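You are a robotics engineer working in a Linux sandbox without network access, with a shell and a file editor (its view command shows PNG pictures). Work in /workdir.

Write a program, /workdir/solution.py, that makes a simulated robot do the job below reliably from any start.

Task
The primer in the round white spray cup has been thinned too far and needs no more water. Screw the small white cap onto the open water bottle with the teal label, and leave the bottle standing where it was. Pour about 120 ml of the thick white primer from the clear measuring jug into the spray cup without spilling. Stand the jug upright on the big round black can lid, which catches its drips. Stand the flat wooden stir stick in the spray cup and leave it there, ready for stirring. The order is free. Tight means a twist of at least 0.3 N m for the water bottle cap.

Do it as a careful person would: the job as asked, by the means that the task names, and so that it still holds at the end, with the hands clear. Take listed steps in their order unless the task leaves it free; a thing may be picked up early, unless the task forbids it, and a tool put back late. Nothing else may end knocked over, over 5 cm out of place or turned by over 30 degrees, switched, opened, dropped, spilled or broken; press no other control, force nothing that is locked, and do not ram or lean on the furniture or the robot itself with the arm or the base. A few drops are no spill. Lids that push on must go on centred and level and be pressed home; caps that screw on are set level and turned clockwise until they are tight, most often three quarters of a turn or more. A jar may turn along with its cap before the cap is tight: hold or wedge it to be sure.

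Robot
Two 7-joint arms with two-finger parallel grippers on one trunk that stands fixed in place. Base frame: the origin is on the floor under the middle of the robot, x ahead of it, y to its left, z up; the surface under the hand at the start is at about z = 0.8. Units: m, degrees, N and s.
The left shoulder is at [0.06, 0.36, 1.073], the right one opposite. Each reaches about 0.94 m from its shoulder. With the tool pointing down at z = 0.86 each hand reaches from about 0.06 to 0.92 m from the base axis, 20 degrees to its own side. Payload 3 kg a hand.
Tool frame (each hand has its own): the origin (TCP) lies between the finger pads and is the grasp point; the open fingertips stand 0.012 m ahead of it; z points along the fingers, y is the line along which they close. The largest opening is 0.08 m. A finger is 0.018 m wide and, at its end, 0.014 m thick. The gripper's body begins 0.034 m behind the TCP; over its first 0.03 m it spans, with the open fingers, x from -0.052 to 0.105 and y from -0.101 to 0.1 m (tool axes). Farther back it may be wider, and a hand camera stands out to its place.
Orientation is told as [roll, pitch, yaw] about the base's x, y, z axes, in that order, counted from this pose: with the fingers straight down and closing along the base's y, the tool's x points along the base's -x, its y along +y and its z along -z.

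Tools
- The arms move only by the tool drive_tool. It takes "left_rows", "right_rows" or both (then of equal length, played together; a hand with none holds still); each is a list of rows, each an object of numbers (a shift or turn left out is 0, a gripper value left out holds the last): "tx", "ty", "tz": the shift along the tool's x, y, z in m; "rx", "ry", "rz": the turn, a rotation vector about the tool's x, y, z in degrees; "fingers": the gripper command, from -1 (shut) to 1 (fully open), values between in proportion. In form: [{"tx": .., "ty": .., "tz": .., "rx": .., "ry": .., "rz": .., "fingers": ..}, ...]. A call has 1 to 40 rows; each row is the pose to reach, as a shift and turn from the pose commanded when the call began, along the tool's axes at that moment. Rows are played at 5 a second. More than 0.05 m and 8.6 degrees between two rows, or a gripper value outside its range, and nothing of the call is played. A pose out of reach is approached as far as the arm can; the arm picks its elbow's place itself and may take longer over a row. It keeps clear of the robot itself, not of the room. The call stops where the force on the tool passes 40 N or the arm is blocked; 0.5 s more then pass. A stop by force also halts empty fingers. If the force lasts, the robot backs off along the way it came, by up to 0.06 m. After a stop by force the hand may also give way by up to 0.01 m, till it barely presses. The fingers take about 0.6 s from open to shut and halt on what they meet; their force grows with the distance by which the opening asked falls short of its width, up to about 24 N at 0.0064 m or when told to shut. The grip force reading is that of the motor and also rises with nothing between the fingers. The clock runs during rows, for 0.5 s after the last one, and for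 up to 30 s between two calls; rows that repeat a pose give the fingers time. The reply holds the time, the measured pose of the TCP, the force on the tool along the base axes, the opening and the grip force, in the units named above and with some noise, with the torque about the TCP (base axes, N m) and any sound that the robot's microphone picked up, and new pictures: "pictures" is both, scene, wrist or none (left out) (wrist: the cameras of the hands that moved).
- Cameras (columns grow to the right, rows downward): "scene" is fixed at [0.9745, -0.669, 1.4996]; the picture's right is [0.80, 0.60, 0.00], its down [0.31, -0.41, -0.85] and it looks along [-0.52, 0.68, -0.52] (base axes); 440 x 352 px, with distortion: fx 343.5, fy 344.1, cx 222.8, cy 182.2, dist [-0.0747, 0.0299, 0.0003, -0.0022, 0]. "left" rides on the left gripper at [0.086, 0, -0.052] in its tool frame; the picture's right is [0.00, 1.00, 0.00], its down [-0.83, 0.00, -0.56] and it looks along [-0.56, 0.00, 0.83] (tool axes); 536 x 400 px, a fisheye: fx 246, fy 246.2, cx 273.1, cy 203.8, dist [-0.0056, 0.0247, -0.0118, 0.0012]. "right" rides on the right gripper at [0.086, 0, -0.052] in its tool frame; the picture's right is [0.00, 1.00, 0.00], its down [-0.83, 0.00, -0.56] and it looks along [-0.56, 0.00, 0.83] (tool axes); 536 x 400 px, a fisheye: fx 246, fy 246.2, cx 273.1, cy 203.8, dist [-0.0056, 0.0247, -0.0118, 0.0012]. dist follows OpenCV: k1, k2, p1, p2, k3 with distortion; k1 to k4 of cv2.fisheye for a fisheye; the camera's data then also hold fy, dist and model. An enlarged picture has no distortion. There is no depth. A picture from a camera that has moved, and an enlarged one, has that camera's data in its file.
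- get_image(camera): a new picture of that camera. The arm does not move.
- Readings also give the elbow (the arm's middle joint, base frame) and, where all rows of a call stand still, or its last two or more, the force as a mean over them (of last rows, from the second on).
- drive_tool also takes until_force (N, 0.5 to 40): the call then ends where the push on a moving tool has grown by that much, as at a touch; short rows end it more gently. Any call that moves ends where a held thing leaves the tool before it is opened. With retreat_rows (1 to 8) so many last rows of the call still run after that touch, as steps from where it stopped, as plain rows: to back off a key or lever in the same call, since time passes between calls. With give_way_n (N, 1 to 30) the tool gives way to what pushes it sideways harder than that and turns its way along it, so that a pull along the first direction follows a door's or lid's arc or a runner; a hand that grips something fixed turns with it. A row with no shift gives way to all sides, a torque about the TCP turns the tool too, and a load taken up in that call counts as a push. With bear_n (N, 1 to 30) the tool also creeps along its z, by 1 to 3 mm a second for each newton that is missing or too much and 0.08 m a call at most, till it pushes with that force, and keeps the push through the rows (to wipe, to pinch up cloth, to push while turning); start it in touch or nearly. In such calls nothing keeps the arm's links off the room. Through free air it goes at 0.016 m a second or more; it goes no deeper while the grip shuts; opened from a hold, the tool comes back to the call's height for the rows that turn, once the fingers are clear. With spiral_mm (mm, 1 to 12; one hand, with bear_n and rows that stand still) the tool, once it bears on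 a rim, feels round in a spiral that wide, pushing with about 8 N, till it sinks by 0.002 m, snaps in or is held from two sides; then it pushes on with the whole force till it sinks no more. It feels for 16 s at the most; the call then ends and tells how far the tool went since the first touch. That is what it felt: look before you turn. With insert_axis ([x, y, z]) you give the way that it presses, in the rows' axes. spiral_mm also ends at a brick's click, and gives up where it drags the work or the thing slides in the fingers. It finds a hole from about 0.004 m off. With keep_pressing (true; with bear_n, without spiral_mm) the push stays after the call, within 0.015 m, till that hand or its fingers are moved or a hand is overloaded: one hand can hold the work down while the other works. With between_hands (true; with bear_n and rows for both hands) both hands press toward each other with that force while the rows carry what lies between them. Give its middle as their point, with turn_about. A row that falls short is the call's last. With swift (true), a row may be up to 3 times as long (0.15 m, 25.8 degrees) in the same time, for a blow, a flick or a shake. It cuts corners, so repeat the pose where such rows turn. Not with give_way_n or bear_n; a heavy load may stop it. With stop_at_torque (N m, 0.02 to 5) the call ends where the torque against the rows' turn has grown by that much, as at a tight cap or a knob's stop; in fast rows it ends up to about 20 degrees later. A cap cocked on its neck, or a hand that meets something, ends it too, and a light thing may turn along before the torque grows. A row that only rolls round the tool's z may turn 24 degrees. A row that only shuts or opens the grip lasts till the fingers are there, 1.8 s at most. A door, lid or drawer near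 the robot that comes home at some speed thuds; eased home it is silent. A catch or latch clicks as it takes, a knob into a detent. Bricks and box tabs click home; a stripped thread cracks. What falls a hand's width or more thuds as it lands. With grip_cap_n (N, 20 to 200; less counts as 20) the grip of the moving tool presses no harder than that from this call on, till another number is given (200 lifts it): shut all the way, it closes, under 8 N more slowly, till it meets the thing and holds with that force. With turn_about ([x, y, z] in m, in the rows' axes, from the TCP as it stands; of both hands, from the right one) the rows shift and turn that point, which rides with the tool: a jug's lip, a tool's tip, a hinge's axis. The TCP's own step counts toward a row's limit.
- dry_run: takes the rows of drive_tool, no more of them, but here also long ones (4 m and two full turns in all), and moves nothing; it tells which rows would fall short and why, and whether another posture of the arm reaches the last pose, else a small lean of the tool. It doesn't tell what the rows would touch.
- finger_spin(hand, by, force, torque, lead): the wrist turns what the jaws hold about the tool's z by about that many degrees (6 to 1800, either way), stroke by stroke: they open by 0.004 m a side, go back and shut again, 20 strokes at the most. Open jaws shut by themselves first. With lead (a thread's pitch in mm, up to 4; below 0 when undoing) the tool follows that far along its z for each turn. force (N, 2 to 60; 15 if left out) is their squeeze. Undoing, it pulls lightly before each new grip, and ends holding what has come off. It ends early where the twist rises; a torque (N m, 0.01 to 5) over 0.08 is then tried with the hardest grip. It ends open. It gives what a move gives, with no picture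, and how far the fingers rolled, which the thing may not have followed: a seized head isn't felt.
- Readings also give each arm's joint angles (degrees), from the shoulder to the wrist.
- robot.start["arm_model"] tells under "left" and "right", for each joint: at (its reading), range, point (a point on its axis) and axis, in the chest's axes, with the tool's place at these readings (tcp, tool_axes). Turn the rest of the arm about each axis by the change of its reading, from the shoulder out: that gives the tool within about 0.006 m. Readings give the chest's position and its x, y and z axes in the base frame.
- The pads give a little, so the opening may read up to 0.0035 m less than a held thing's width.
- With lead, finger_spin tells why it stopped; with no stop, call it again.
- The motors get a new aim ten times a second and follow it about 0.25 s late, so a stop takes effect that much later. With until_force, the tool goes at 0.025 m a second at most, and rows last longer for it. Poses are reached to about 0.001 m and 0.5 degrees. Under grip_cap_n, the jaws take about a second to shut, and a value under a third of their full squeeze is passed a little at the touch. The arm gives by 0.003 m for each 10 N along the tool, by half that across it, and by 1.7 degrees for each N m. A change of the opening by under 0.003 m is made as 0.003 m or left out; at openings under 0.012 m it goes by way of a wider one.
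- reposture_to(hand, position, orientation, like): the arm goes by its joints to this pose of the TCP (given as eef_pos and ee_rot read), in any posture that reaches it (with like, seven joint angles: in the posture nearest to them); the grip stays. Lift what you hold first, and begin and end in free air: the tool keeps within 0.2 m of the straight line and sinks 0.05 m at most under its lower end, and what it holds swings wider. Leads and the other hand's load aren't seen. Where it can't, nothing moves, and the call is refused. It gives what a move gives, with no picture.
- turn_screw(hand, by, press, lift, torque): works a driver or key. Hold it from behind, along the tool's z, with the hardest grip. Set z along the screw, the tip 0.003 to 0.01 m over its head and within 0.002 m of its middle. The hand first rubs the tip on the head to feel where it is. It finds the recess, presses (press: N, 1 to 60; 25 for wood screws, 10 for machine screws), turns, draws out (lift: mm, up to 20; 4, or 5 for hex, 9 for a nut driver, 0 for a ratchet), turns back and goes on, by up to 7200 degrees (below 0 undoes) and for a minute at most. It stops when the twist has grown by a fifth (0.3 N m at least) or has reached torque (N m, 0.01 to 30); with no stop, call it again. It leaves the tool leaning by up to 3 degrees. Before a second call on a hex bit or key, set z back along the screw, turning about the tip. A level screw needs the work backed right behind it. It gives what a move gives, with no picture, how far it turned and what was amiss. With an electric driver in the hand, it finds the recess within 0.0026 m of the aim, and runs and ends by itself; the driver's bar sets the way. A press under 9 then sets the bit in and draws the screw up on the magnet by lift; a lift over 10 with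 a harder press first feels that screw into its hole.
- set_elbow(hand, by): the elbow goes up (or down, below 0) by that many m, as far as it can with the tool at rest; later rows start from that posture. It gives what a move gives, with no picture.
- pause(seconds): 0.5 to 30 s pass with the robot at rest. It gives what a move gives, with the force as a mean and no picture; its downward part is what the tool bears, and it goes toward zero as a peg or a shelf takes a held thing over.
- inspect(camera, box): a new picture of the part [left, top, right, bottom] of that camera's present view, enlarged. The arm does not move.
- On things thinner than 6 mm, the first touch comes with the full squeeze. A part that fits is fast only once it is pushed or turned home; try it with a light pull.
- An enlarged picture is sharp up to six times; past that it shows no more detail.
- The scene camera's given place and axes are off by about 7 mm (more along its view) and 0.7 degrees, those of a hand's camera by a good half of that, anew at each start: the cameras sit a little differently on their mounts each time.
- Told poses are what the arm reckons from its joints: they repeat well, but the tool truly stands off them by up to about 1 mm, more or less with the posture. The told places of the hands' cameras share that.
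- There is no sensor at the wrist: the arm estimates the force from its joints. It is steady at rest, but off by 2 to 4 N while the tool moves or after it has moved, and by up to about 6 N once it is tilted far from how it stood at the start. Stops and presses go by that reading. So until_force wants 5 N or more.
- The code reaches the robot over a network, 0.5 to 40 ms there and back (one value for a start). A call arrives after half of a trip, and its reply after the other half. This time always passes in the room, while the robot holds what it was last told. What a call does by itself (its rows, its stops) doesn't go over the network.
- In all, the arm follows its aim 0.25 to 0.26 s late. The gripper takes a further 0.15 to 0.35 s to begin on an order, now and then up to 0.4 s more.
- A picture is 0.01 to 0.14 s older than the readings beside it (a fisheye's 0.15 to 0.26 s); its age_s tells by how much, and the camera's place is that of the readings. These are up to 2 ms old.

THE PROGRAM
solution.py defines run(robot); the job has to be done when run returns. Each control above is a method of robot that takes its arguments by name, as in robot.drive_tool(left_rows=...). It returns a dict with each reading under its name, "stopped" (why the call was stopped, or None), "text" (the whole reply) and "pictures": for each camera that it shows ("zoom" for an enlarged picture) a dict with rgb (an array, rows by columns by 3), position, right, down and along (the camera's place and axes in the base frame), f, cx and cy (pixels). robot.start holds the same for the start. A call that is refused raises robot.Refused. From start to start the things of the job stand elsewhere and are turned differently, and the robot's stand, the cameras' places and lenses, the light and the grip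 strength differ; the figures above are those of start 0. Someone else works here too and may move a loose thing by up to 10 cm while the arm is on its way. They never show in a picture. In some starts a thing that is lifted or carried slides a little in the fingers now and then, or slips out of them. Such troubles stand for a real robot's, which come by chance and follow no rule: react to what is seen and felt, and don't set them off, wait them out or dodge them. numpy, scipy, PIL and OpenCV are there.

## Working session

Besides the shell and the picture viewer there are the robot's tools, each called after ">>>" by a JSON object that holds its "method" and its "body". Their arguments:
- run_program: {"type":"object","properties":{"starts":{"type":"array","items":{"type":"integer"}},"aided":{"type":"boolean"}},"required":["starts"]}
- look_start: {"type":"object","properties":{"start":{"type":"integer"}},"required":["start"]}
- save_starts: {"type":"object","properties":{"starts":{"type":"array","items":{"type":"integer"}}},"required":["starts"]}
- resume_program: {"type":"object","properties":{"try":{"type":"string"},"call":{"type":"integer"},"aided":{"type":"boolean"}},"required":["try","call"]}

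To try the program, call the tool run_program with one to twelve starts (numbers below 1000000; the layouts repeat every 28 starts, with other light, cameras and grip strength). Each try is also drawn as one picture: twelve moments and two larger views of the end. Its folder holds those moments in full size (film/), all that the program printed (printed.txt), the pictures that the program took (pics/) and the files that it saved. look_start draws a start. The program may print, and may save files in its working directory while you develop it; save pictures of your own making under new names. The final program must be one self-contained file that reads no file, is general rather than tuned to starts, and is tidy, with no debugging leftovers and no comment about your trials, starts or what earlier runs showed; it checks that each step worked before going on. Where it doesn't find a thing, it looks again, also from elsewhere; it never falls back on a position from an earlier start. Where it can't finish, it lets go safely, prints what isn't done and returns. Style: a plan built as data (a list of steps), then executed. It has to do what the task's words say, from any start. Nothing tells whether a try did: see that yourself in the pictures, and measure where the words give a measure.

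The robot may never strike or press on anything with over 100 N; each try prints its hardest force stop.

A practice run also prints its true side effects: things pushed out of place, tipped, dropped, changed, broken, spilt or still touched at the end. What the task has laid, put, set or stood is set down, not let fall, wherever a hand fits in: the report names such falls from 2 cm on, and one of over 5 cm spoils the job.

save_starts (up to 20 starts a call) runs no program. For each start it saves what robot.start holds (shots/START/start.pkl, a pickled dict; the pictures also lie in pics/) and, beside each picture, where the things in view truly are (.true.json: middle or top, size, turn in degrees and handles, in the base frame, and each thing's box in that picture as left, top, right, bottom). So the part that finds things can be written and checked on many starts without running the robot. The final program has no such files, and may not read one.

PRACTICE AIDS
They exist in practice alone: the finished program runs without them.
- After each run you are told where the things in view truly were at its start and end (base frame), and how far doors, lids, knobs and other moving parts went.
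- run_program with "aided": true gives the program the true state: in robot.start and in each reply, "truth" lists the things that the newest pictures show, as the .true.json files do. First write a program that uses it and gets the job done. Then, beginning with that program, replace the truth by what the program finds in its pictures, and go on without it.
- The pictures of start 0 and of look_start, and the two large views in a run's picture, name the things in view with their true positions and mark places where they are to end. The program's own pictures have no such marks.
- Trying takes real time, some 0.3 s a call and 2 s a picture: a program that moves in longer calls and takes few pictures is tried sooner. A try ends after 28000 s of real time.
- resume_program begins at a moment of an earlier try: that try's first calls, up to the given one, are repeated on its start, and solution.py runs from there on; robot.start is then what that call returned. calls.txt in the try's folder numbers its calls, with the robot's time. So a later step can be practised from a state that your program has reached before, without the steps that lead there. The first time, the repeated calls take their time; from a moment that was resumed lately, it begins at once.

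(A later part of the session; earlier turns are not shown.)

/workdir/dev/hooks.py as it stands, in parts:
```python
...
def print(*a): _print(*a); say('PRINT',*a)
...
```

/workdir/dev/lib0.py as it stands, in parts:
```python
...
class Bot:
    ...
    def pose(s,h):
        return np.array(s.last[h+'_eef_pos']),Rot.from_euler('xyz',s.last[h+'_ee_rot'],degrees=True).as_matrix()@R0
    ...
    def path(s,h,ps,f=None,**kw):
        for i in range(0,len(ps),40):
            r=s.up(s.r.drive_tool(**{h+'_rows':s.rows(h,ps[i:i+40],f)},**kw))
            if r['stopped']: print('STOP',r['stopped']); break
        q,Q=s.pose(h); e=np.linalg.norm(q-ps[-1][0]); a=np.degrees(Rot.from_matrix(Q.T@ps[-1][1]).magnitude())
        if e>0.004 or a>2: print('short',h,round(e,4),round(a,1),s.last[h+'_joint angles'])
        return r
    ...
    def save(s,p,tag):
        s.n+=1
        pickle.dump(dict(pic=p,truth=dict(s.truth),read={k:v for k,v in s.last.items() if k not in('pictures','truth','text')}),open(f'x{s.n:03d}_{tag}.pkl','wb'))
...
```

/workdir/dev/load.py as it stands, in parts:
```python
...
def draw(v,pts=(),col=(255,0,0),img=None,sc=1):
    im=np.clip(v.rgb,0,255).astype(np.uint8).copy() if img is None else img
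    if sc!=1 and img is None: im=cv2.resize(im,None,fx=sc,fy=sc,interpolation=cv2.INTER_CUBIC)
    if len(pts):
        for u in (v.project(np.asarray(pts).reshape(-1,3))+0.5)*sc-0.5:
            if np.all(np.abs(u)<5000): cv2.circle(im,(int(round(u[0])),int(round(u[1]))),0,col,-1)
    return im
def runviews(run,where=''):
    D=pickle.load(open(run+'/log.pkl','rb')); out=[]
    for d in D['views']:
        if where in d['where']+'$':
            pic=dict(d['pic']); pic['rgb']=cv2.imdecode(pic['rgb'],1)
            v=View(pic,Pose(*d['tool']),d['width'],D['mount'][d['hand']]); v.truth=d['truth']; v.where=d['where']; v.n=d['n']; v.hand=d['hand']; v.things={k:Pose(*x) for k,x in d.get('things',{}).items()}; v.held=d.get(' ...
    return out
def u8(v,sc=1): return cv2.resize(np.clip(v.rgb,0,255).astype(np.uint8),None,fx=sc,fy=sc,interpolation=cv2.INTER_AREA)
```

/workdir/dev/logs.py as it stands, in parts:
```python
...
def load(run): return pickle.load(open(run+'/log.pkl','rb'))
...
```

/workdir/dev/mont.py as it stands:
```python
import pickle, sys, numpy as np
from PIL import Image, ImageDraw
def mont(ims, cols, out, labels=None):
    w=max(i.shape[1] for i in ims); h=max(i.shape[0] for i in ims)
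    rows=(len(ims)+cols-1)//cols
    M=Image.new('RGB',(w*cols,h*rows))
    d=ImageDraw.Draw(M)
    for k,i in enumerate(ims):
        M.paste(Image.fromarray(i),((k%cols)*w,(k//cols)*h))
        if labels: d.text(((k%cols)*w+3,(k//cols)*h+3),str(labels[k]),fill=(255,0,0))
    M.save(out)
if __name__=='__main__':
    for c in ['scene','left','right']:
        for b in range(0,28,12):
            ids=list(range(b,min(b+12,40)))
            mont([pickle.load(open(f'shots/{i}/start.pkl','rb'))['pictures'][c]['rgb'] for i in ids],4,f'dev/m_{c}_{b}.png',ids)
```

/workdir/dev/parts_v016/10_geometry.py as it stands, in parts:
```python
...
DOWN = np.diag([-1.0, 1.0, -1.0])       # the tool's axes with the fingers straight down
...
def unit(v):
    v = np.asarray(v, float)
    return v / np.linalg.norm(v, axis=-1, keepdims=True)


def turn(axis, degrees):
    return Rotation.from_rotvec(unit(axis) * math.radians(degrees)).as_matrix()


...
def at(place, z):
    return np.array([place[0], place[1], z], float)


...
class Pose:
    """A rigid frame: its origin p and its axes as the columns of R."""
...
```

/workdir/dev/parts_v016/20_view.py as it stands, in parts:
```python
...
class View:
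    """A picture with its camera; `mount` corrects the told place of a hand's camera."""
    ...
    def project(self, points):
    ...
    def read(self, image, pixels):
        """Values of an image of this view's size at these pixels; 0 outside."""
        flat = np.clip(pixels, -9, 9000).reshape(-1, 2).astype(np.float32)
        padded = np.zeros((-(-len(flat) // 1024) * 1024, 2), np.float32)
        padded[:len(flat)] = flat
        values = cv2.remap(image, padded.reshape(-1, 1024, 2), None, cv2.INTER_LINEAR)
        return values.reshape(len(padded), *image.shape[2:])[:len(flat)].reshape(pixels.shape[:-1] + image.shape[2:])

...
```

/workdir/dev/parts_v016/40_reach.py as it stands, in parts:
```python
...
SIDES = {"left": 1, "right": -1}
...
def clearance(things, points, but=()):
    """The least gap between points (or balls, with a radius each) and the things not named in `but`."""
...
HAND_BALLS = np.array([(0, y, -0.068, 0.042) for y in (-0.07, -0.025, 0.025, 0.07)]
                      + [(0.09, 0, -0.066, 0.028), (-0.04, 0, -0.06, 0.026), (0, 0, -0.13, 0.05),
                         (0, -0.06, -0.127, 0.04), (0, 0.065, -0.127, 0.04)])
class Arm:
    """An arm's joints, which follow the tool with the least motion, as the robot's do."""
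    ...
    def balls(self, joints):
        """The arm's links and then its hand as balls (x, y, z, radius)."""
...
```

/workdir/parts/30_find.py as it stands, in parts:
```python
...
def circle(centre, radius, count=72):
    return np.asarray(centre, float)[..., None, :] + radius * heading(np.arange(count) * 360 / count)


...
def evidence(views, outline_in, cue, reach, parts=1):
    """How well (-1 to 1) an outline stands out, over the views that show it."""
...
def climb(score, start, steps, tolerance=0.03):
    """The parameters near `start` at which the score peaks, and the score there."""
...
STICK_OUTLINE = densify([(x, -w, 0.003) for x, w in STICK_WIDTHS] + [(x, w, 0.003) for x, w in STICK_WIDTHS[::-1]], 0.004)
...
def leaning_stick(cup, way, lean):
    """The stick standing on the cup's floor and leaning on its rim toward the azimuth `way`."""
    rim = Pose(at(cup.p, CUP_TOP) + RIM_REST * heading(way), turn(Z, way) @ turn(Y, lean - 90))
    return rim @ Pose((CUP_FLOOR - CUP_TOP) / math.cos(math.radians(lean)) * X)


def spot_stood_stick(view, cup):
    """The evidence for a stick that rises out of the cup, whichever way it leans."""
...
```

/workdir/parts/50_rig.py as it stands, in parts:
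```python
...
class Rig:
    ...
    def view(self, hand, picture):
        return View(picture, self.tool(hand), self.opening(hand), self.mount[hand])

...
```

View /workdir/runs/017_start102/film.png

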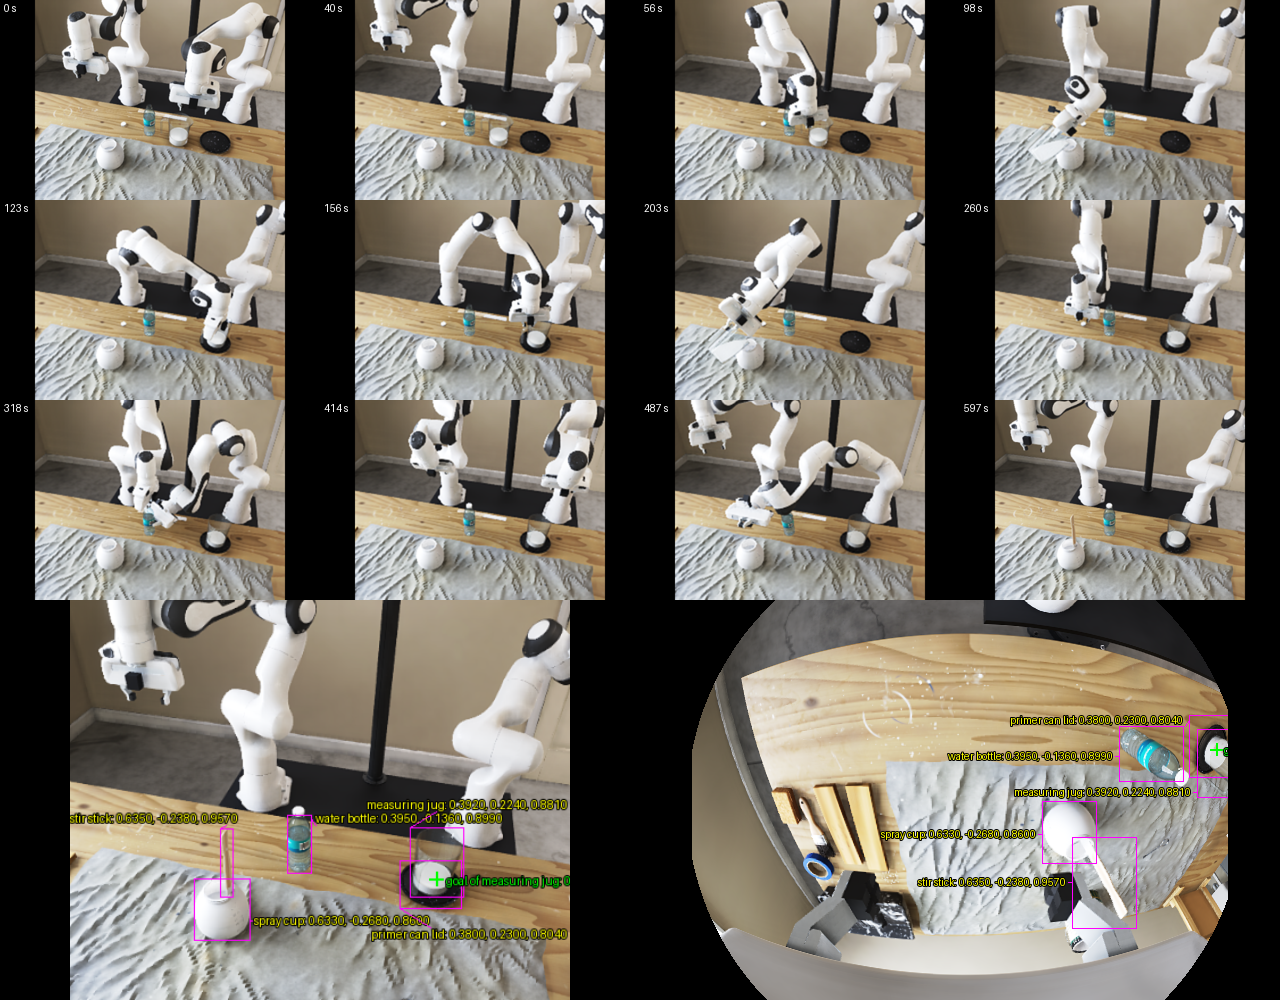

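```bash
cd /workdir; cat > dev/t_b.py <<'E'
exec(open('/workdir/dev/load.py').read())
ims=[]
for run in sorted(glob.glob('runs/017_*')):
    vs=runviews(run,'examine_stick/watch$')[:2]
    o=[]
    for v in vs:
        s=spot_stood_stick(v,v.things['stood stick']); o.append('%s %.2f'%(v.hand,s))
        if run.endswith(('t95','t85')): ims.append(u8(v))
    print(run,o)
Image.fromarray(np.hstack([cv2.resize(i,(400,400)) for i in ims])).save('dev/v.png')
E
python dev/t_b.py
```

```text
runs/017_start102 ['left 0.66']
runs/017_start105 ['left 0.78']
runs/017_start85 ['left 0.74']
runs/017_start87 ['left 0.72']
runs/017_start90 ['left 0.73']
runs/017_start92 ['left 0.60']
runs/017_start93 ['left 0.75']
runs/017_start94 ['left 0.82']
runs/017_start95 ['left 0.49', 'right 0.35']
runs/017_start96 ['left 0.61']
runs/017_start97 ['left 0.61']
runs/017_start98 ['left 0.69']
```

View /workdir/dev/v.png

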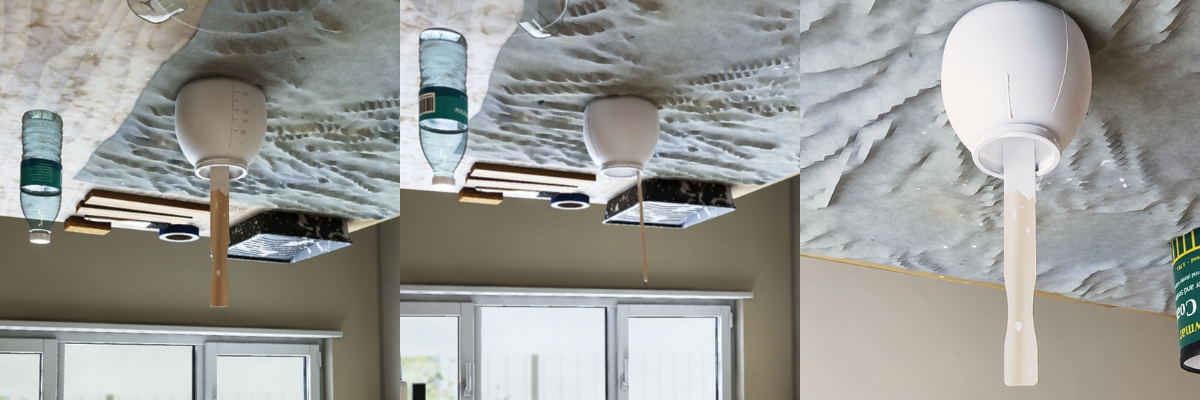

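```bash
cd /workdir; cat > dev/t_stood.py <<'E'
exec(open('/workdir/dev/load.py').read())
if not os.path.exists('dev/stood.pkl'):
    out=[]
    for run in sorted(glob.glob('runs/01[4-7]_*')):
        for v in runviews(run,'examine_stick/watch$')[:2]:
            out.append((run[5:],v.hand,dict(rgb=v.rgb.astype(np.uint8),position=v.pose.p,right=v.pose.R[:,0],down=v.pose.R[:,1],along=v.pose.R[:,2],f=v.focal[0],fy=v.focal[1],cx=v.centre[0]+.5,cy=v.centre[1]+.5),(v.tool.p,v.tool.R),v.things['stood stick'].p))
    pickle.dump(out,open('dev/stood.pkl','wb'))
D=pickle.load(open('dev/stood.pkl','rb'))
def variant(view,cup,mm,cue,free):
    unpainted = STICK_OUTLINE[STICK_OUTLINE[:, 0] > 0.18][::2]
    reach = mm*view.focal[0]/np.linalg.norm(cup.p+0.2*Z-view.pose.p) if mm else 3.0
    def scores(leans):
        outlines = np.array([leaning_stick(cup, *lean[:2]) @ Pose(R=turn(X,lean[2] if len(lean)>2 else 0)) @ unpainted for lean in leans])
        return evidence([view], lambda v: outlines, cue, reach)
    leans = np.array(list(itertools.product(range(0, 360, 6), np.arange(0, 44, 2))))
    return max(climb(lambda lean: scores([lean])[0], (*start,0)[:2+free], (3, 1,10)[:2+free], 0.1)[1] for start in leans[np.argsort(-scores(leans))[:4]])
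def wooden2(i,o): return np.tanh(np.linalg.norm(i-o,axis=-1)/0.25)*np.clip((i[...,0]-i[...,2])/0.1,0,1)
for name,args in (('old',(0,wooden,0)),('mm3',(0.003,wooden,0)),('mm3 free',(0.003,wooden,1)),('w2',(0.003,wooden2,1))):
    P,N=[],[]
    for run,hand,pic,tool,cup in D:
        v=View(pic,Pose(*tool)); P.append(variant(v,Pose(cup),*args))
        if len(P)%2==0:
            side=unit(np.cross(cup-v.pose.p,Z)); 
            # blank the real stick by mirroring the cup to one side, far enough that no lean reaches it
            N.append(variant(v,Pose(cup+side*0.0),*args) if 0 else 0)
    k=np.argsort(P)[:6]; print(name,np.percentile(P,[0,10,50]).round(2),[(D[i][0][-3:],D[i][1][0],round(P[i],2)) for i in k],flush=True)
E
python dev/t_stood.py
```

```text
Traceback (most recent call last):
  File "/workdir/dev/t_stood.py", line 5, in <module>
    for v in runviews(run,'examine_stick/watch$')[:2]:
             ~~~~~~~~^^^^^^^^^^^^^^^^^^^^^^^^^^^^
  File "<string>", line 27, in runviews
FileNotFoundError: [Errno 2] No such file or directory: 'runs/015_start33/log.pkl'
```

```bash
cd /workdir; cat > dev/t_stood.py <<'E'
exec(open('/workdir/dev/load.py').read())
if not os.path.exists('dev/stood.pkl'):
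    out=[]
    for run in sorted(glob.glob('runs/01[467]_*')):
      for pos,vs in ((1,runviews(run,'examine_stick/watch$')[:2]),(0,runviews(run,'tip_jug/watch$')[:1])):
        for v in vs:
            out.append((run[5:],v.hand,dict(rgb=v.rgb.astype(np.uint8),position=v.pose.p,right=v.pose.R[:,0],down=v.pose.R[:,1],along=v.pose.R[:,2],f=v.focal[0],fy=v.focal[1],cx=v.centre[0]+.5,cy=v.centre[1]+.5),(v.tool.p,v.tool.R),v.things['stood stick' if pos else 'cup'].p,pos))
    pickle.dump(out,open('dev/stood.pkl','wb'))
D=pickle.load(open('dev/stood.pkl','rb'))
def variant(view,cup,mm,cue,free):
    unpainted = STICK_OUTLINE[STICK_OUTLINE[:, 0] > 0.18][::2]
    reach = mm*view.focal[0]/np.linalg.norm(cup.p+0.2*Z-view.pose.p) if mm else 3.0
    def scores(leans):
        outlines = np.array([leaning_stick(cup, *lean[:2]) @ Pose(R=turn(X,lean[2] if len(lean)>2 else 0)) @ unpainted for lean in leans])
        return evidence([view], lambda v: outlines, cue, reach)
    leans = np.array(list(itertools.product(range(0, 360, 6), np.arange(0, 44, 2))))
    return max(climb(lambda lean: scores([lean])[0], (*start,0)[:2+free], (3, 1,10)[:2+free], 0.1)[1] for start in leans[np.argsort(-scores(leans))[:4]])
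def wooden2(i,o): return np.tanh(np.linalg.norm(i-o,axis=-1)/0.25)*np.clip((i[...,0]-i[...,2])/0.1,0,1)
if __name__=='__main__':
 for name,args in (('old',(0,wooden,0)),('mm3',(0.003,wooden,0)),('mm3 free',(0.003,wooden,1)),('w2',(0.003,wooden2,1))):
    S=np.array([variant(View(pic,Pose(*tool)),Pose(cup),*args) for run,hand,pic,tool,cup,pos in D]); pos=np.array([d[-1] for d in D])>0
    k=[i for i in np.argsort(S) if pos[i]][:6]; print(name,np.percentile(S[pos],[0,10,50]).round(2),'neg',np.percentile(S[~pos],[50,90,100]).round(2),[(D[i][0][-3:],D[i][1][0],float(round(S[i],2))) for i in k],flush=True)
E
python dev/t_stood.py
```

```text
old [0.17 0.57 0.67] neg [0.42 0.59 0.68] [('t30', 'r', 0.17), ('t95', 'r', 0.35), ('t35', 'r', 0.39), ('t95', 'l', 0.49), ('t39', 'l', 0.55), ('t33', 'r', 0.57)]
mm3 [0.17 0.52 0.66] neg [0.42 0.57 0.66] [('t30', 'r', 0.17), ('t95', 'r', 0.35), ('t35', 'r', 0.41), ('t95', 'l', 0.5), ('t39', 'l', 0.51), ('t96', 'l', 0.53)]
mm3 free [0.21 0.55 0.68] neg [0.43 0.59 0.69] [('t30', 'r', 0.21), ('t95', 'r', 0.35), ('t35', 'r', 0.45), ('t95', 'l', 0.5), ('t39', 'l', 0.51), ('t81', 'l', 0.56)]
w2 [0.36 0.65 0.81] neg [0.55 0.68 0.78] [('t30', 'r', 0.36), ('t95', 'r', 0.62), ('t35', 'r', 0.63), ('t39', 'l', 0.64), ('t95', 'l', 0.64), ('t34', 'r', 0.66)]
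```

```bash
cd /workdir; cat > dev/t_b.py <<'E'
exec(open('/workdir/dev/load.py').read())
def tool_of(r,h): return Pose(r[h+'_eef_pos'],Rotation.from_euler('xyz',r[h+'_ee_rot'],degrees=True).as_matrix()@DOWN)
S=pickle.load(open('shots/18/start.pkl','rb')); chest=Pose(S['chest position'],np.transpose(S['chest axes'])); arms={h:Arm(S['arm_model'][h],chest) for h in SIDES}
D=pickle.load(open('runs/017_start102/log.pkl','rb')); L=D['log']
things={k:Pose(*x) for k,x in [v for v in D['views'] if v['n']<=182][-1]['things'].items()}
print({k:v.p.round(3) for k,v in things.items()})
for n in (169,171,172,177,178,182,183,184,185):
    r=L[n-1]['read']
    if 'left_eef_pos' not in r: continue
    q=np.radians(r['left_joint angles']); b=arms['left'].balls(q)
    gaps=[clearance(things,x[None]) for x in b[:-len(HAND_BALLS)]]
    print(n,L[n-1]['where'],np.degrees(q).round(),r['left_eef_pos'],r['left_elbow'],'min gap %.3f ball %d'%(min(gaps),np.argmin(gaps)),b[np.argmin(gaps)].round(3), r['left_ft_force'])
print(L[182]['read']['stopped'])
# worst link clearance at the end of any call, in all runs
for run in sorted(glob.glob('runs/01[467]_*')):
    D=pickle.load(open(run+'/log.pkl','rb')); L=D['log']; worst=[]
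    for n,c in enumerate(L,1):
        vs=[v for v in D['views'] if v['n']<=n and 'bottle' in v['things']]
        if not vs or 'left_eef_pos' not in c['read']: continue
        things={k:Pose(*x) for k,x in vs[-1]['things'].items() if k!='stood stick'}
        for h in SIDES:
            b=arms[h].balls(np.radians(c['read'][h+'_joint angles']))[:-len(HAND_BALLS)]
            worst.append((clearance(things,b),n,h[0],c['where']))
    w=min(worst)
    if w[0]<0.035: print(run[5:],'%.3f'%w[0],*w[1:])
E
python dev/t_b.py
```

```text
{'cup': array([ 0.633, -0.272,  0.8  ]), 'jug': array([0.38 , 0.231, 0.808]), 'lid': array([0.379, 0.231, 0.8  ]), 'bottle': array([ 0.395, -0.136,  0.8  ]), 'cap': array([0.631, 0.129, 0.8  ]), 'can': array([ 1.076, -0.063,  0.8  ])}
169 plan/park [-15. -41. -12. 130.  -8.  90. -24.] [0.3403, 0.5401, 1.2397] [-0.087, 0.339, 1.364] min gap 0.308 ball 0 [-0.     0.344  1.144  0.07 ] [-1.7, -0.8, 1.4]
171 take_stick [  71.   -4.   -1.  125.    0.   59. -177.] [0.2387, -0.1284, 1.0568] [0.082, 0.3021, 1.3941] min gap 0.231 ball 12 [ 0.24  -0.128  1.247  0.05 ] [-0.5, 0.2, 1.4]
172 take_stick [  72.   25.    1.  121.   -0.   34. -199.] [0.2288, -0.1947, 0.8426] [0.123, 0.16, 1.3229] min gap 0.056 ball 9 [ 0.294 -0.083  1.05   0.052] [-0.1, 0.9, 2.0]
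177 take_stick/take [  73.   26.    0.  121.    0.   34. -199.] [0.2293, -0.1952, 0.8427] [0.1209, 0.159, 1.323] min gap 0.056 ball 9 [ 0.294 -0.084  1.05   0.052] [-1.0, -0.6, 2.1]
178 stand_stick [ 78.  42. -35.  71. -86.  44. -65.] [0.6218, -0.2714, 1.1895] [0.161, 0.112, 1.2602] min gap 0.162 ball 13 [ 0.382 -0.26   1.185  0.05 ] [-1.9, 0.8, -1.8]
182 stand_stick [ 80.  52. -37.  74. -90.  45. -51.] [0.6227, -0.2714, 1.0639] [0.1589, 0.0849, 1.218] min gap 0.066 ball 11 [ 0.419 -0.192  1.116  0.055] [-2.3, 0.6, -0.4]
183 stand_stick [ 74.  56. -36.  66. -87.  44. -54.] [0.658, -0.2721, 1.0735] [0.186, 0.085, 1.197] min gap 0.077 ball 11 [ 0.453 -0.192  1.118  0.055] [-1.2, 1.1, 0.8]
184 clear_hands/release [ 74.  56. -36.  66. -87.  44. -54.] [0.6582, -0.2721, 1.0737] [0.186, 0.085, 1.197] min gap 0.077 ball 11 [ 0.453 -0.192  1.118  0.055] [-1.0, 0.9, 0.0]
185 clear_hands/release [ 74.  56. -36.  66. -87.  44. -54.] [0.6582, -0.2722, 1.0736] [0.186, 0.085, 1.197] min gap 0.077 ball 11 [ 0.453 -0.192  1.118  0.055] [-1.0, 1.1, -0.8]
stopped in row 10 (left hand): the arm was blocked (forearm on something outside); the commanded pose is now the measured one
014_start28 0.009 78 r take_cap/grasp_cap/take
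014_start30 0.019 146 r take_cap/grasp_cap/take
014_start33 0.024 138 l hold_bottle
014_start35 0.031 200 r take_cap/grasp_cap/take
014_start38 0.031 58 r take_cap/grasp_cap/take
014_start39 0.023 100 r take_cap/grasp_cap/take
014_start43 0.033 87 r take_cap/grasp_cap/take
014_start52 0.017 60 r take_cap/grasp_cap/take
016_start58 0.027 63 r take_cap/grasp_cap/take
016_start60 0.030 66 r take_cap/grasp_cap/take
016_start63 0.030 235 r take_cap/grasp_cap/take
016_start72 0.013 63 r take_cap/grasp_cap/take
016_start73 0.010 61 l take_cap/grasp_cap/take
016_start76 -0.009 98 l take_cap/grasp_cap/take
016_start81 0.034 64 r take_cap/grasp_cap/take
017_start102 0.002 209 l take_stick/take
017_start94 0.032 60 r take_cap/grasp_cap/take
017_start97 -0.035 92 l tighten/release
017_start98 0.034 102 r take_cap/grasp_cap/take
```

```bash
cd /workdir; ls runs/017_start102/film runs/017_start102/pics | head -80 | tr '\n' ' '; python - <<'E'
import pickle
L=pickle.load(open('/workdir/runs/017_start102/log.pkl','rb'))['log']
print(L[182]['read']['text']); print(L[182]['args'])
E
```

```text
runs/017_start102/film: 00_0s.png 01_40s.png 02_56s.png 03_98s.png 04_123s.png 05_156s.png 06_203s.png 07_260s.png 08_318s.png 09_414s.png 10_487s.png 11_597s.png  runs/017_start102/pics: 000_left.json 000_left.png 000_right.json 000_right.png 000_scene.json 000_scene.png 001_left.json 001_left.png 001_right.json 001_right.png 002_left.json 002_left.png 002_right.json 002_right.png 003_left.json 003_left.png 003_right.json 003_right.png 005_left.json 005_left.png 005_right.json 005_right.png 011_zoom.json 011_zoom.png 015_zoom.json 015_zoom.png 021_right.json 021_right.png 030_zoom.json 030_zoom.png 034_zoom.json 034_zoom.png 050_zoom.json 050_zoom.png 063_zoom.json 063_zoom.png 066_zoom.json 066_zoom.png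 071_right.json 071_right.png 081_zoom.json 081_zoom.png 084_zoom.json 084_zoom.png 099_zoom.json 099_zoom.png 110_zoom.json 110_zoom.png 114_zoom.json 114_zoom.png 118_zoom.json 118_zoom.png 121_zoom.json 121_zoom.png 126_zoom.json 126_zoom.png 138_zoom.json 138_zoom.png 143_zoom.json 143_zoom.png 144_zoom.json 144_zoom.png 150_zoom.json 150_zoom.png 168_zoom.json clock: 485.4
left_eef_pos: [0.658, -0.2721, 1.0735]
left_ee_rot: [164.8, 88.2, -17.6]
left_ft_force: [-1.2, 1.1, 0.8]
left_ft_torque: [-0.09, 0.14, -0.24]
left_width: 0.0
left_grasp_force: 29.4
left_joint angles: [74.5, 55.5, -35.5, 65.5, -87.2, 43.5, -54.3]
left_elbow: [0.186, 0.085, 1.197]
right_eef_pos: [0.3402, -0.5402, 1.2402]
right_ee_rot: [0.1, -26.3, 42.4]
right_ft_force: [-0.3, -0.8, 1.4]
right_ft_torque: [0.04, -0.06, 0.0]
right_width: 0.0799
right_grasp_force: 0.0
right_joint angles: [-32.6, -43.8, -10.5, 135.9, 19.0, 84.3, -84.2]
right_elbow: [-0.083, -0.2871, 1.3569]
left joints allow a turn about the tool's z of: [150.0, -170.0]
the left forearm leant on something, up to 42 N
chest position: [-0.0, -0.0001, 1.073]
chest axes: [[1.0, 0.0, 0.0001], [0.0, 1.0, 0.0], [-0.0001, 0.0, 1.0]]
hardest press of base, trunk or arm so far: 42 N
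stops so far: 1
stopped in row 10 (left hand): the arm was blocked (forearm on something outside); the commanded pose is now the measured one
{'left_rows': 11}
```

```bash
cd /workdir; python - <<'E'
from PIL import Image
a=Image.open('runs/017_start102/film/10_487s.png'); print(a.size)
a.crop((40,120,280,300)).resize((960,720),Image.LANCZOS).save('dev/v.png')
import pickle,glob
for run in sorted(glob.glob('runs/01[2-7]_*')):
    try: L=pickle.load(open(run+'/log.pkl','rb'))['log']
    except: continue
    for n,c in enumerate(L,1):
        for line in c['read'].get('text','').split('\n'):
            if 'leant' in line or 'brush' in line or 'bump' in line: print(run,n,c['where'],line)
E
```

```text
(640, 400)
runs/012_start17 78 take_cap/grasp_cap the right forearm leant on something, up to 13 N
runs/012_start24 79 take_cap/grasp_cap the right forearm leant on something, up to 30 N
runs/012_start24 80 clear_hands/release the right forearm leant on something, up to 7 N
runs/012_start24 102 take_cap/grasp_cap the right forearm leant on something, up to 52 N
runs/012_start24 103 clear_hands/release the right forearm leant on something, up to 20 N
runs/012_start24 126 take_cap/grasp_cap the right forearm leant on something, up to 18 N
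runs/012_start24 150 take_cap/grasp_cap the right forearm leant on something, up to 43 N
runs/017_start102 182 stand_stick the left forearm leant on something, up to 5 N
runs/017_start102 183 stand_stick the left forearm leant on something, up to 42 N
runs/017_start102 184 clear_hands/release the left forearm leant on something, up to 7 N
runs/017_start102 185 clear_hands/release the left forearm leant on something, up to 6 N
runs/017_start102 186 clear_hands/release the left forearm leant on something, up to 7 N
runs/017_start102 187 clear_hands/release the left forearm leant on something, up to 7 N
runs/017_start102 188 clear_hands/release the left forearm leant on something, up to 6 N
runs/017_start85 81 seat_cap the left forearm leant on something, up to 33 N
runs/017_start85 83 seat_cap the left forearm leant on something, up to 28 N
runs/017_start85 84 tighten the left forearm leant on something, up to 20 N
runs/017_start85 85 tighten the left forearm leant on something, up to 20 N
runs/017_start85 86 tighten the left forearm leant on something, up to 26 N
runs/017_start85 87 tighten the left forearm leant on something, up to 22 N
runs/017_start85 88 tighten/park the left forearm leant on something, up to 25 N
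runs/017_start85 89 tighten/release the left forearm leant on something, up to 20 N
runs/017_start85 90 tighten/release the left forearm leant on something, up to 22 N
runs/017_start85 91 tighten/release the left forearm leant on something, up to 14 N
runs/017_start85 92 tighten/release the left forearm leant on something, up to 14 N
runs/017_start85 93 tighten/release the left forearm leant on something, up to 7 N
```

View /workdir/dev/v.png

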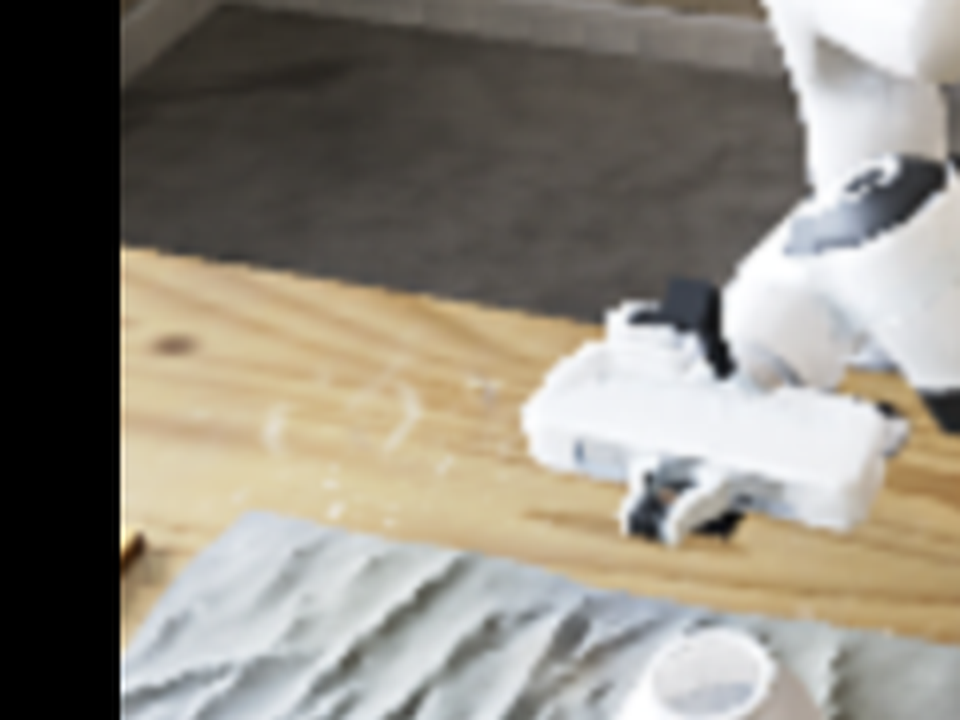

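```bash
cd /workdir; cat > dev/t_b.py <<'E'
exec(open('/workdir/dev/load.py').read())
S=pickle.load(open('shots/18/start.pkl','rb')); chest=Pose(S['chest position'],np.transpose(S['chest axes'])); arms={h:Arm(S['arm_model'][h],chest) for h in SIDES}
for run,ns in (('017_start85',(72,76,80,81,83,86,88)),('017_start102',(182,183))):
  D=pickle.load(open('runs/'+run+'/log.pkl','rb')); L=D['log']
  for n in ns:
    r=L[n-1]['read']
    if 'left_eef_pos' not in r: continue
    things={k:Pose(*x) for k,x in [v for v in D['views'] if v['n']<=n][-1]['things'].items()}
    q=np.radians(r['left_joint angles']); b=arms['left'].balls(q)
    gaps=[clearance(things,x[None]) for x in b[:-len(HAND_BALLS)]]
    print(n,L[n-1]['where'],np.degrees(q).round(),r['left_eef_pos'],r['left_elbow'],'min gap %.3f ball %d'%(min(gaps),np.argmin(gaps)),b[np.argmin(gaps)].round(3),'low %.3f'%(b[:14,2]-b[:14,3]).min())
  print(b[:14].round(3)); print({k:v.p.round(3) for k,v in things.items()})
E
python dev/t_b.py; ls runs/017_start85/film; python - <<'E'
from PIL import Image
import glob
fs=['/workdir/runs/017_start102/film/10_487s.png']+sorted(glob.glob('/workdir/runs/017_start85/film/*.png'))[7:8]
im=Image.new('RGB',(1600,800))
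for i,f in enumerate(fs): im.paste(Image.open(f).crop((140,0,540,400)).resize((800,800),Image.LANCZOS),(800*i,0))
im.save('/workdir/dev/v.png'); print(fs)
E
```

```text
76 hold_bottle/examine_neck/hover [-67. -92. 107.  90.  21.  -8.  69.] [0.449, -0.3581, 0.9049] [0.008, 0.04, 1.0371] min gap 0.071 ball 11 [ 0.314 -0.179  0.924  0.055] low 0.869
80 seat_cap/lower [-67. -92. 107.  90.  21.  -8.  69.] [0.4494, -0.3581, 0.9045] [0.008, 0.04, 1.0368] min gap 0.071 ball 11 [ 0.314 -0.18   0.924  0.055] low 0.869
81 seat_cap [-67. -92. 107.  89.  21.  -8.  70.] [0.4514, -0.3578, 0.9045] [0.0101, 0.0389, 1.036] min gap 0.070 ball 11 [ 0.315 -0.181  0.923  0.055] low 0.868
83 seat_cap [-67. -92. 107.  89.  21.  -8.  70.] [0.4514, -0.3581, 0.9043] [0.01, 0.039, 1.037] min gap 0.070 ball 11 [ 0.316 -0.18   0.923  0.055] low 0.868
86 tighten [-67. -92. 107.  89.  21.  -8.  70.] [0.4512, -0.3578, 0.9043] [0.01, 0.0389, 1.037] min gap 0.071 ball 11 [ 0.315 -0.18   0.924  0.055] low 0.869
88 tighten/park [-67. -92. 107.  89.  21.  -8.  70.] [0.4512, -0.3579, 0.9043] [0.01, 0.0389, 1.037] min gap 0.071 ball 11 [ 0.315 -0.18   0.924  0.055] low 0.869
[[ 0.023  0.273  1.069  0.07 ]
 [-0.014  0.186  1.065  0.07 ]
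 [-0.051  0.098  1.062  0.07 ]
 [-0.003  0.047  0.989  0.062]
 [ 0.022  0.032  1.085  0.062]
 [ 0.024 -0.056  1.018  0.06 ]
 [ 0.103 -0.09   0.993  0.06 ]
 [ 0.182 -0.108  1.014  0.055]
 [ 0.27  -0.133  1.021  0.04 ]
 [ 0.351 -0.162  1.01   0.052]
 [ 0.334 -0.171  0.969  0.052]
 [ 0.315 -0.18   0.924  0.055]
 [ 0.293 -0.263  0.95   0.05 ]
 [ 0.251 -0.238  0.962  0.05 ]]
{'cup': array([ 0.674, -0.163,  0.8  ]), 'lid': array([0.48, 0.28, 0.8 ]), 'bottle': array([ 0.454, -0.361,  0.8  ]), 'stick': array([0.298, 0.046, 0.8  ]), 'can': array([0.986, 0.031, 0.8  ]), 'jug': array([0.478, 0.284, 0.808])}
182 stand_stick [ 80.  52. -37.  74. -90.  45. -51.] [0.6227, -0.2714, 1.0639] [0.1589, 0.0849, 1.218] min gap 0.066 ball 11 [ 0.419 -0.192  1.116  0.055] low 1.009
183 stand_stick [ 74.  56. -36.  66. -87.  44. -54.] [0.658, -0.2721, 1.0735] [0.186, 0.085, 1.197] min gap 0.077 ball 11 [ 0.453 -0.192  1.118  0.055] low 1.016
[[ 0.081  0.285  1.127  0.07 ]
 [ 0.102  0.209  1.18   0.07 ]
 [ 0.123  0.134  1.234  0.07 ]
 [ 0.151  0.058  1.173  0.062]
 [ 0.221  0.112  1.221  0.062]
 [ 0.217  0.003  1.242  0.06 ]
 [ 0.282 -0.05   1.208  0.06 ]
 [ 0.329 -0.117  1.219  0.055]
 [ 0.388 -0.188  1.215  0.04 ]
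 [ 0.448 -0.247  1.196  0.052]
 [ 0.45  -0.221  1.159  0.052]
 [ 0.453 -0.192  1.118  0.055]
 [ 0.468 -0.265  1.068  0.05 ]
 [ 0.418 -0.263  1.066  0.05 ]]
{'cup': array([ 0.633, -0.272,  0.8  ]), 'jug': array([0.38 , 0.231, 0.808]), 'lid': array([0.379, 0.231, 0.8  ]), 'bottle': array([ 0.395, -0.136,  0.8  ]), 'cap': array([0.631, 0.129, 0.8  ]), 'can': array([ 1.076, -0.063,  0.8  ])}
00_0s.png
01_30s.png
02_46s.png
03_70s.png
04_82s.png
05_115s.png
06_137s.png
07_170s.png
08_190s.png
09_248s.png
10_286s.png
11_335s.png
['/workdir/runs/017_start102/film/10_487s.png', '/workdir/runs/017_start85/film/07_170s.png']
```

View /workdir/dev/v.png

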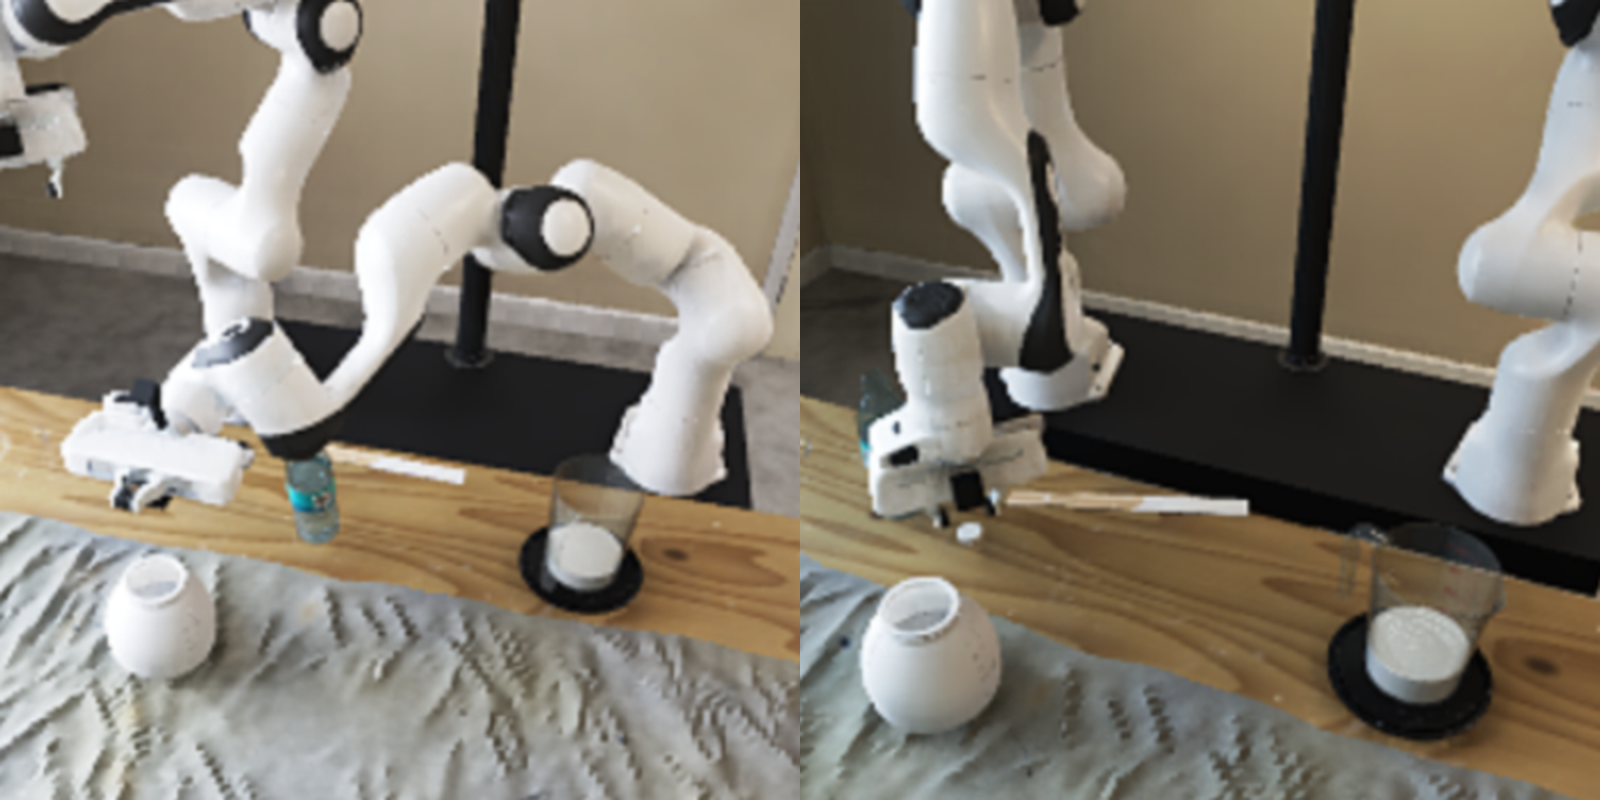

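```bash
cd /workdir; cat > dev/t_b.py <<'E'
exec(open('/workdir/dev/load.py').read())
ims=[]
for s in (18,3):
    S=pickle.load(open(f'shots/{s}/start.pkl','rb')); chest=Pose(S['chest position'],np.transpose(S['chest axes'])); arms={h:Arm(S['arm_model'][h],chest) for h in SIDES}
    if s==18:
        for h in SIDES: print(h,np.round(S['arm_model'][h]['axis'],2).tolist(),np.round(S['arm_model'][h]['point'][4:],3).tolist())
    v=View(S['pictures']['scene']); im=draw(v,sc=2)
    for h in SIDES:
        for b in arms[h].balls(np.radians(S[h+'_joint angles']))[:14]:
            u=v.project(b[:3])*2; r=2*b[3]*v.focal[0]/((b[:3]-v.pose.p)@v.pose.R[:,2])
            cv2.circle(im,(int(u[0]),int(u[1])),int(r),(255,0,0),1)
    ims.append(im[:480])
Image.fromarray(np.hstack(ims)).save('dev/v.png')
for run,ns,h in (('012_start17',(78,),'right'),('012_start24',(79,102,126,150),'right'),('017_start85',(80,),'left'),('017_start102',(182,183),'left')):
  D=pickle.load(open('runs/'+run+'/log.pkl','rb')); L=D['log']
  for n in ns:
    r=L[n-1]['read']; q=np.radians(r[h+'_joint angles'])
    if 'bottle' in str(L[n-1]['truth']): things={'bottle':Pose(at(L[n-1]['truth']['water bottle']['centre'],0.8))}
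    else: things={k:Pose(*x) for k,x in [v for v in D['views'] if v['n']<=n][-1]['things'].items()}
    o=[]
    for sg in (1,-1):
        a=arms[h]; f=a.frames
        def g(j,f=f,sg=sg):
            p,ax,t=f(j); ax=ax.copy(); ax[5]*=sg; return p,ax,t
        a.frames=g; b=a.balls(q)[:14]; a.frames=f
        gaps=[clearance(things,x[None]) for x in b]
        o.append('sign %d gap %.3f ball %d low %.3f'%(sg,min(gaps),np.argmin(gaps),(b[:,2]-b[:,3]).min()))
    print(run,n,*o)
E
python dev/t_b.py
```

```text
left [[0.0, 0.0, -1.0], [0.58, 0.82, 0.0], [0.05, -0.04, -1.0], [0.62, 0.78, 0.0], [-0.77, 0.61, 0.19], [0.62, 0.78, 0.0], [0.0, -0.0, 1.0]] [[0.416, 0.077, 0.329], [0.416, 0.077, 0.329], [0.485, 0.022, 0.222]]
right [[0.0, 0.0, 1.0], [0.09, 1.0, 0.0], [-0.35, 0.03, 0.94], [0.13, 0.99, 0.01], [0.99, -0.12, -0.09], [0.12, 0.99, 0.0], [-0.0, 0.0, -1.0]] [[0.412, -0.41, 0.374], [0.412, -0.41, 0.374], [0.499, -0.42, 0.267]]
012_start17 78 sign 1 gap -0.021 ball 9 low 0.953 sign -1 gap 0.066 ball 11 low 0.953
012_start24 79 sign 1 gap -0.005 ball 10 low 0.968 sign -1 gap 0.018 ball 11 low 0.968
012_start24 102 sign 1 gap -0.006 ball 9 low 0.977 sign -1 gap 0.035 ball 11 low 0.977
012_start24 126 sign 1 gap -0.004 ball 10 low 0.970 sign -1 gap 0.021 ball 11 low 0.970
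012_start24 150 sign 1 gap -0.006 ball 9 low 0.976 sign -1 gap 0.033 ball 11 low 0.976
017_start85 80 sign 1 gap 0.071 ball 11 low 0.869 sign -1 gap 0.033 ball 9 low 0.785
017_start102 182 sign 1 gap 0.066 ball 11 low 1.009 sign -1 gap -0.011 ball 9 low 0.990
017_start102 183 sign 1 gap 0.077 ball 11 low 1.016 sign -1 gap 0.007 ball 9 low 0.988
```

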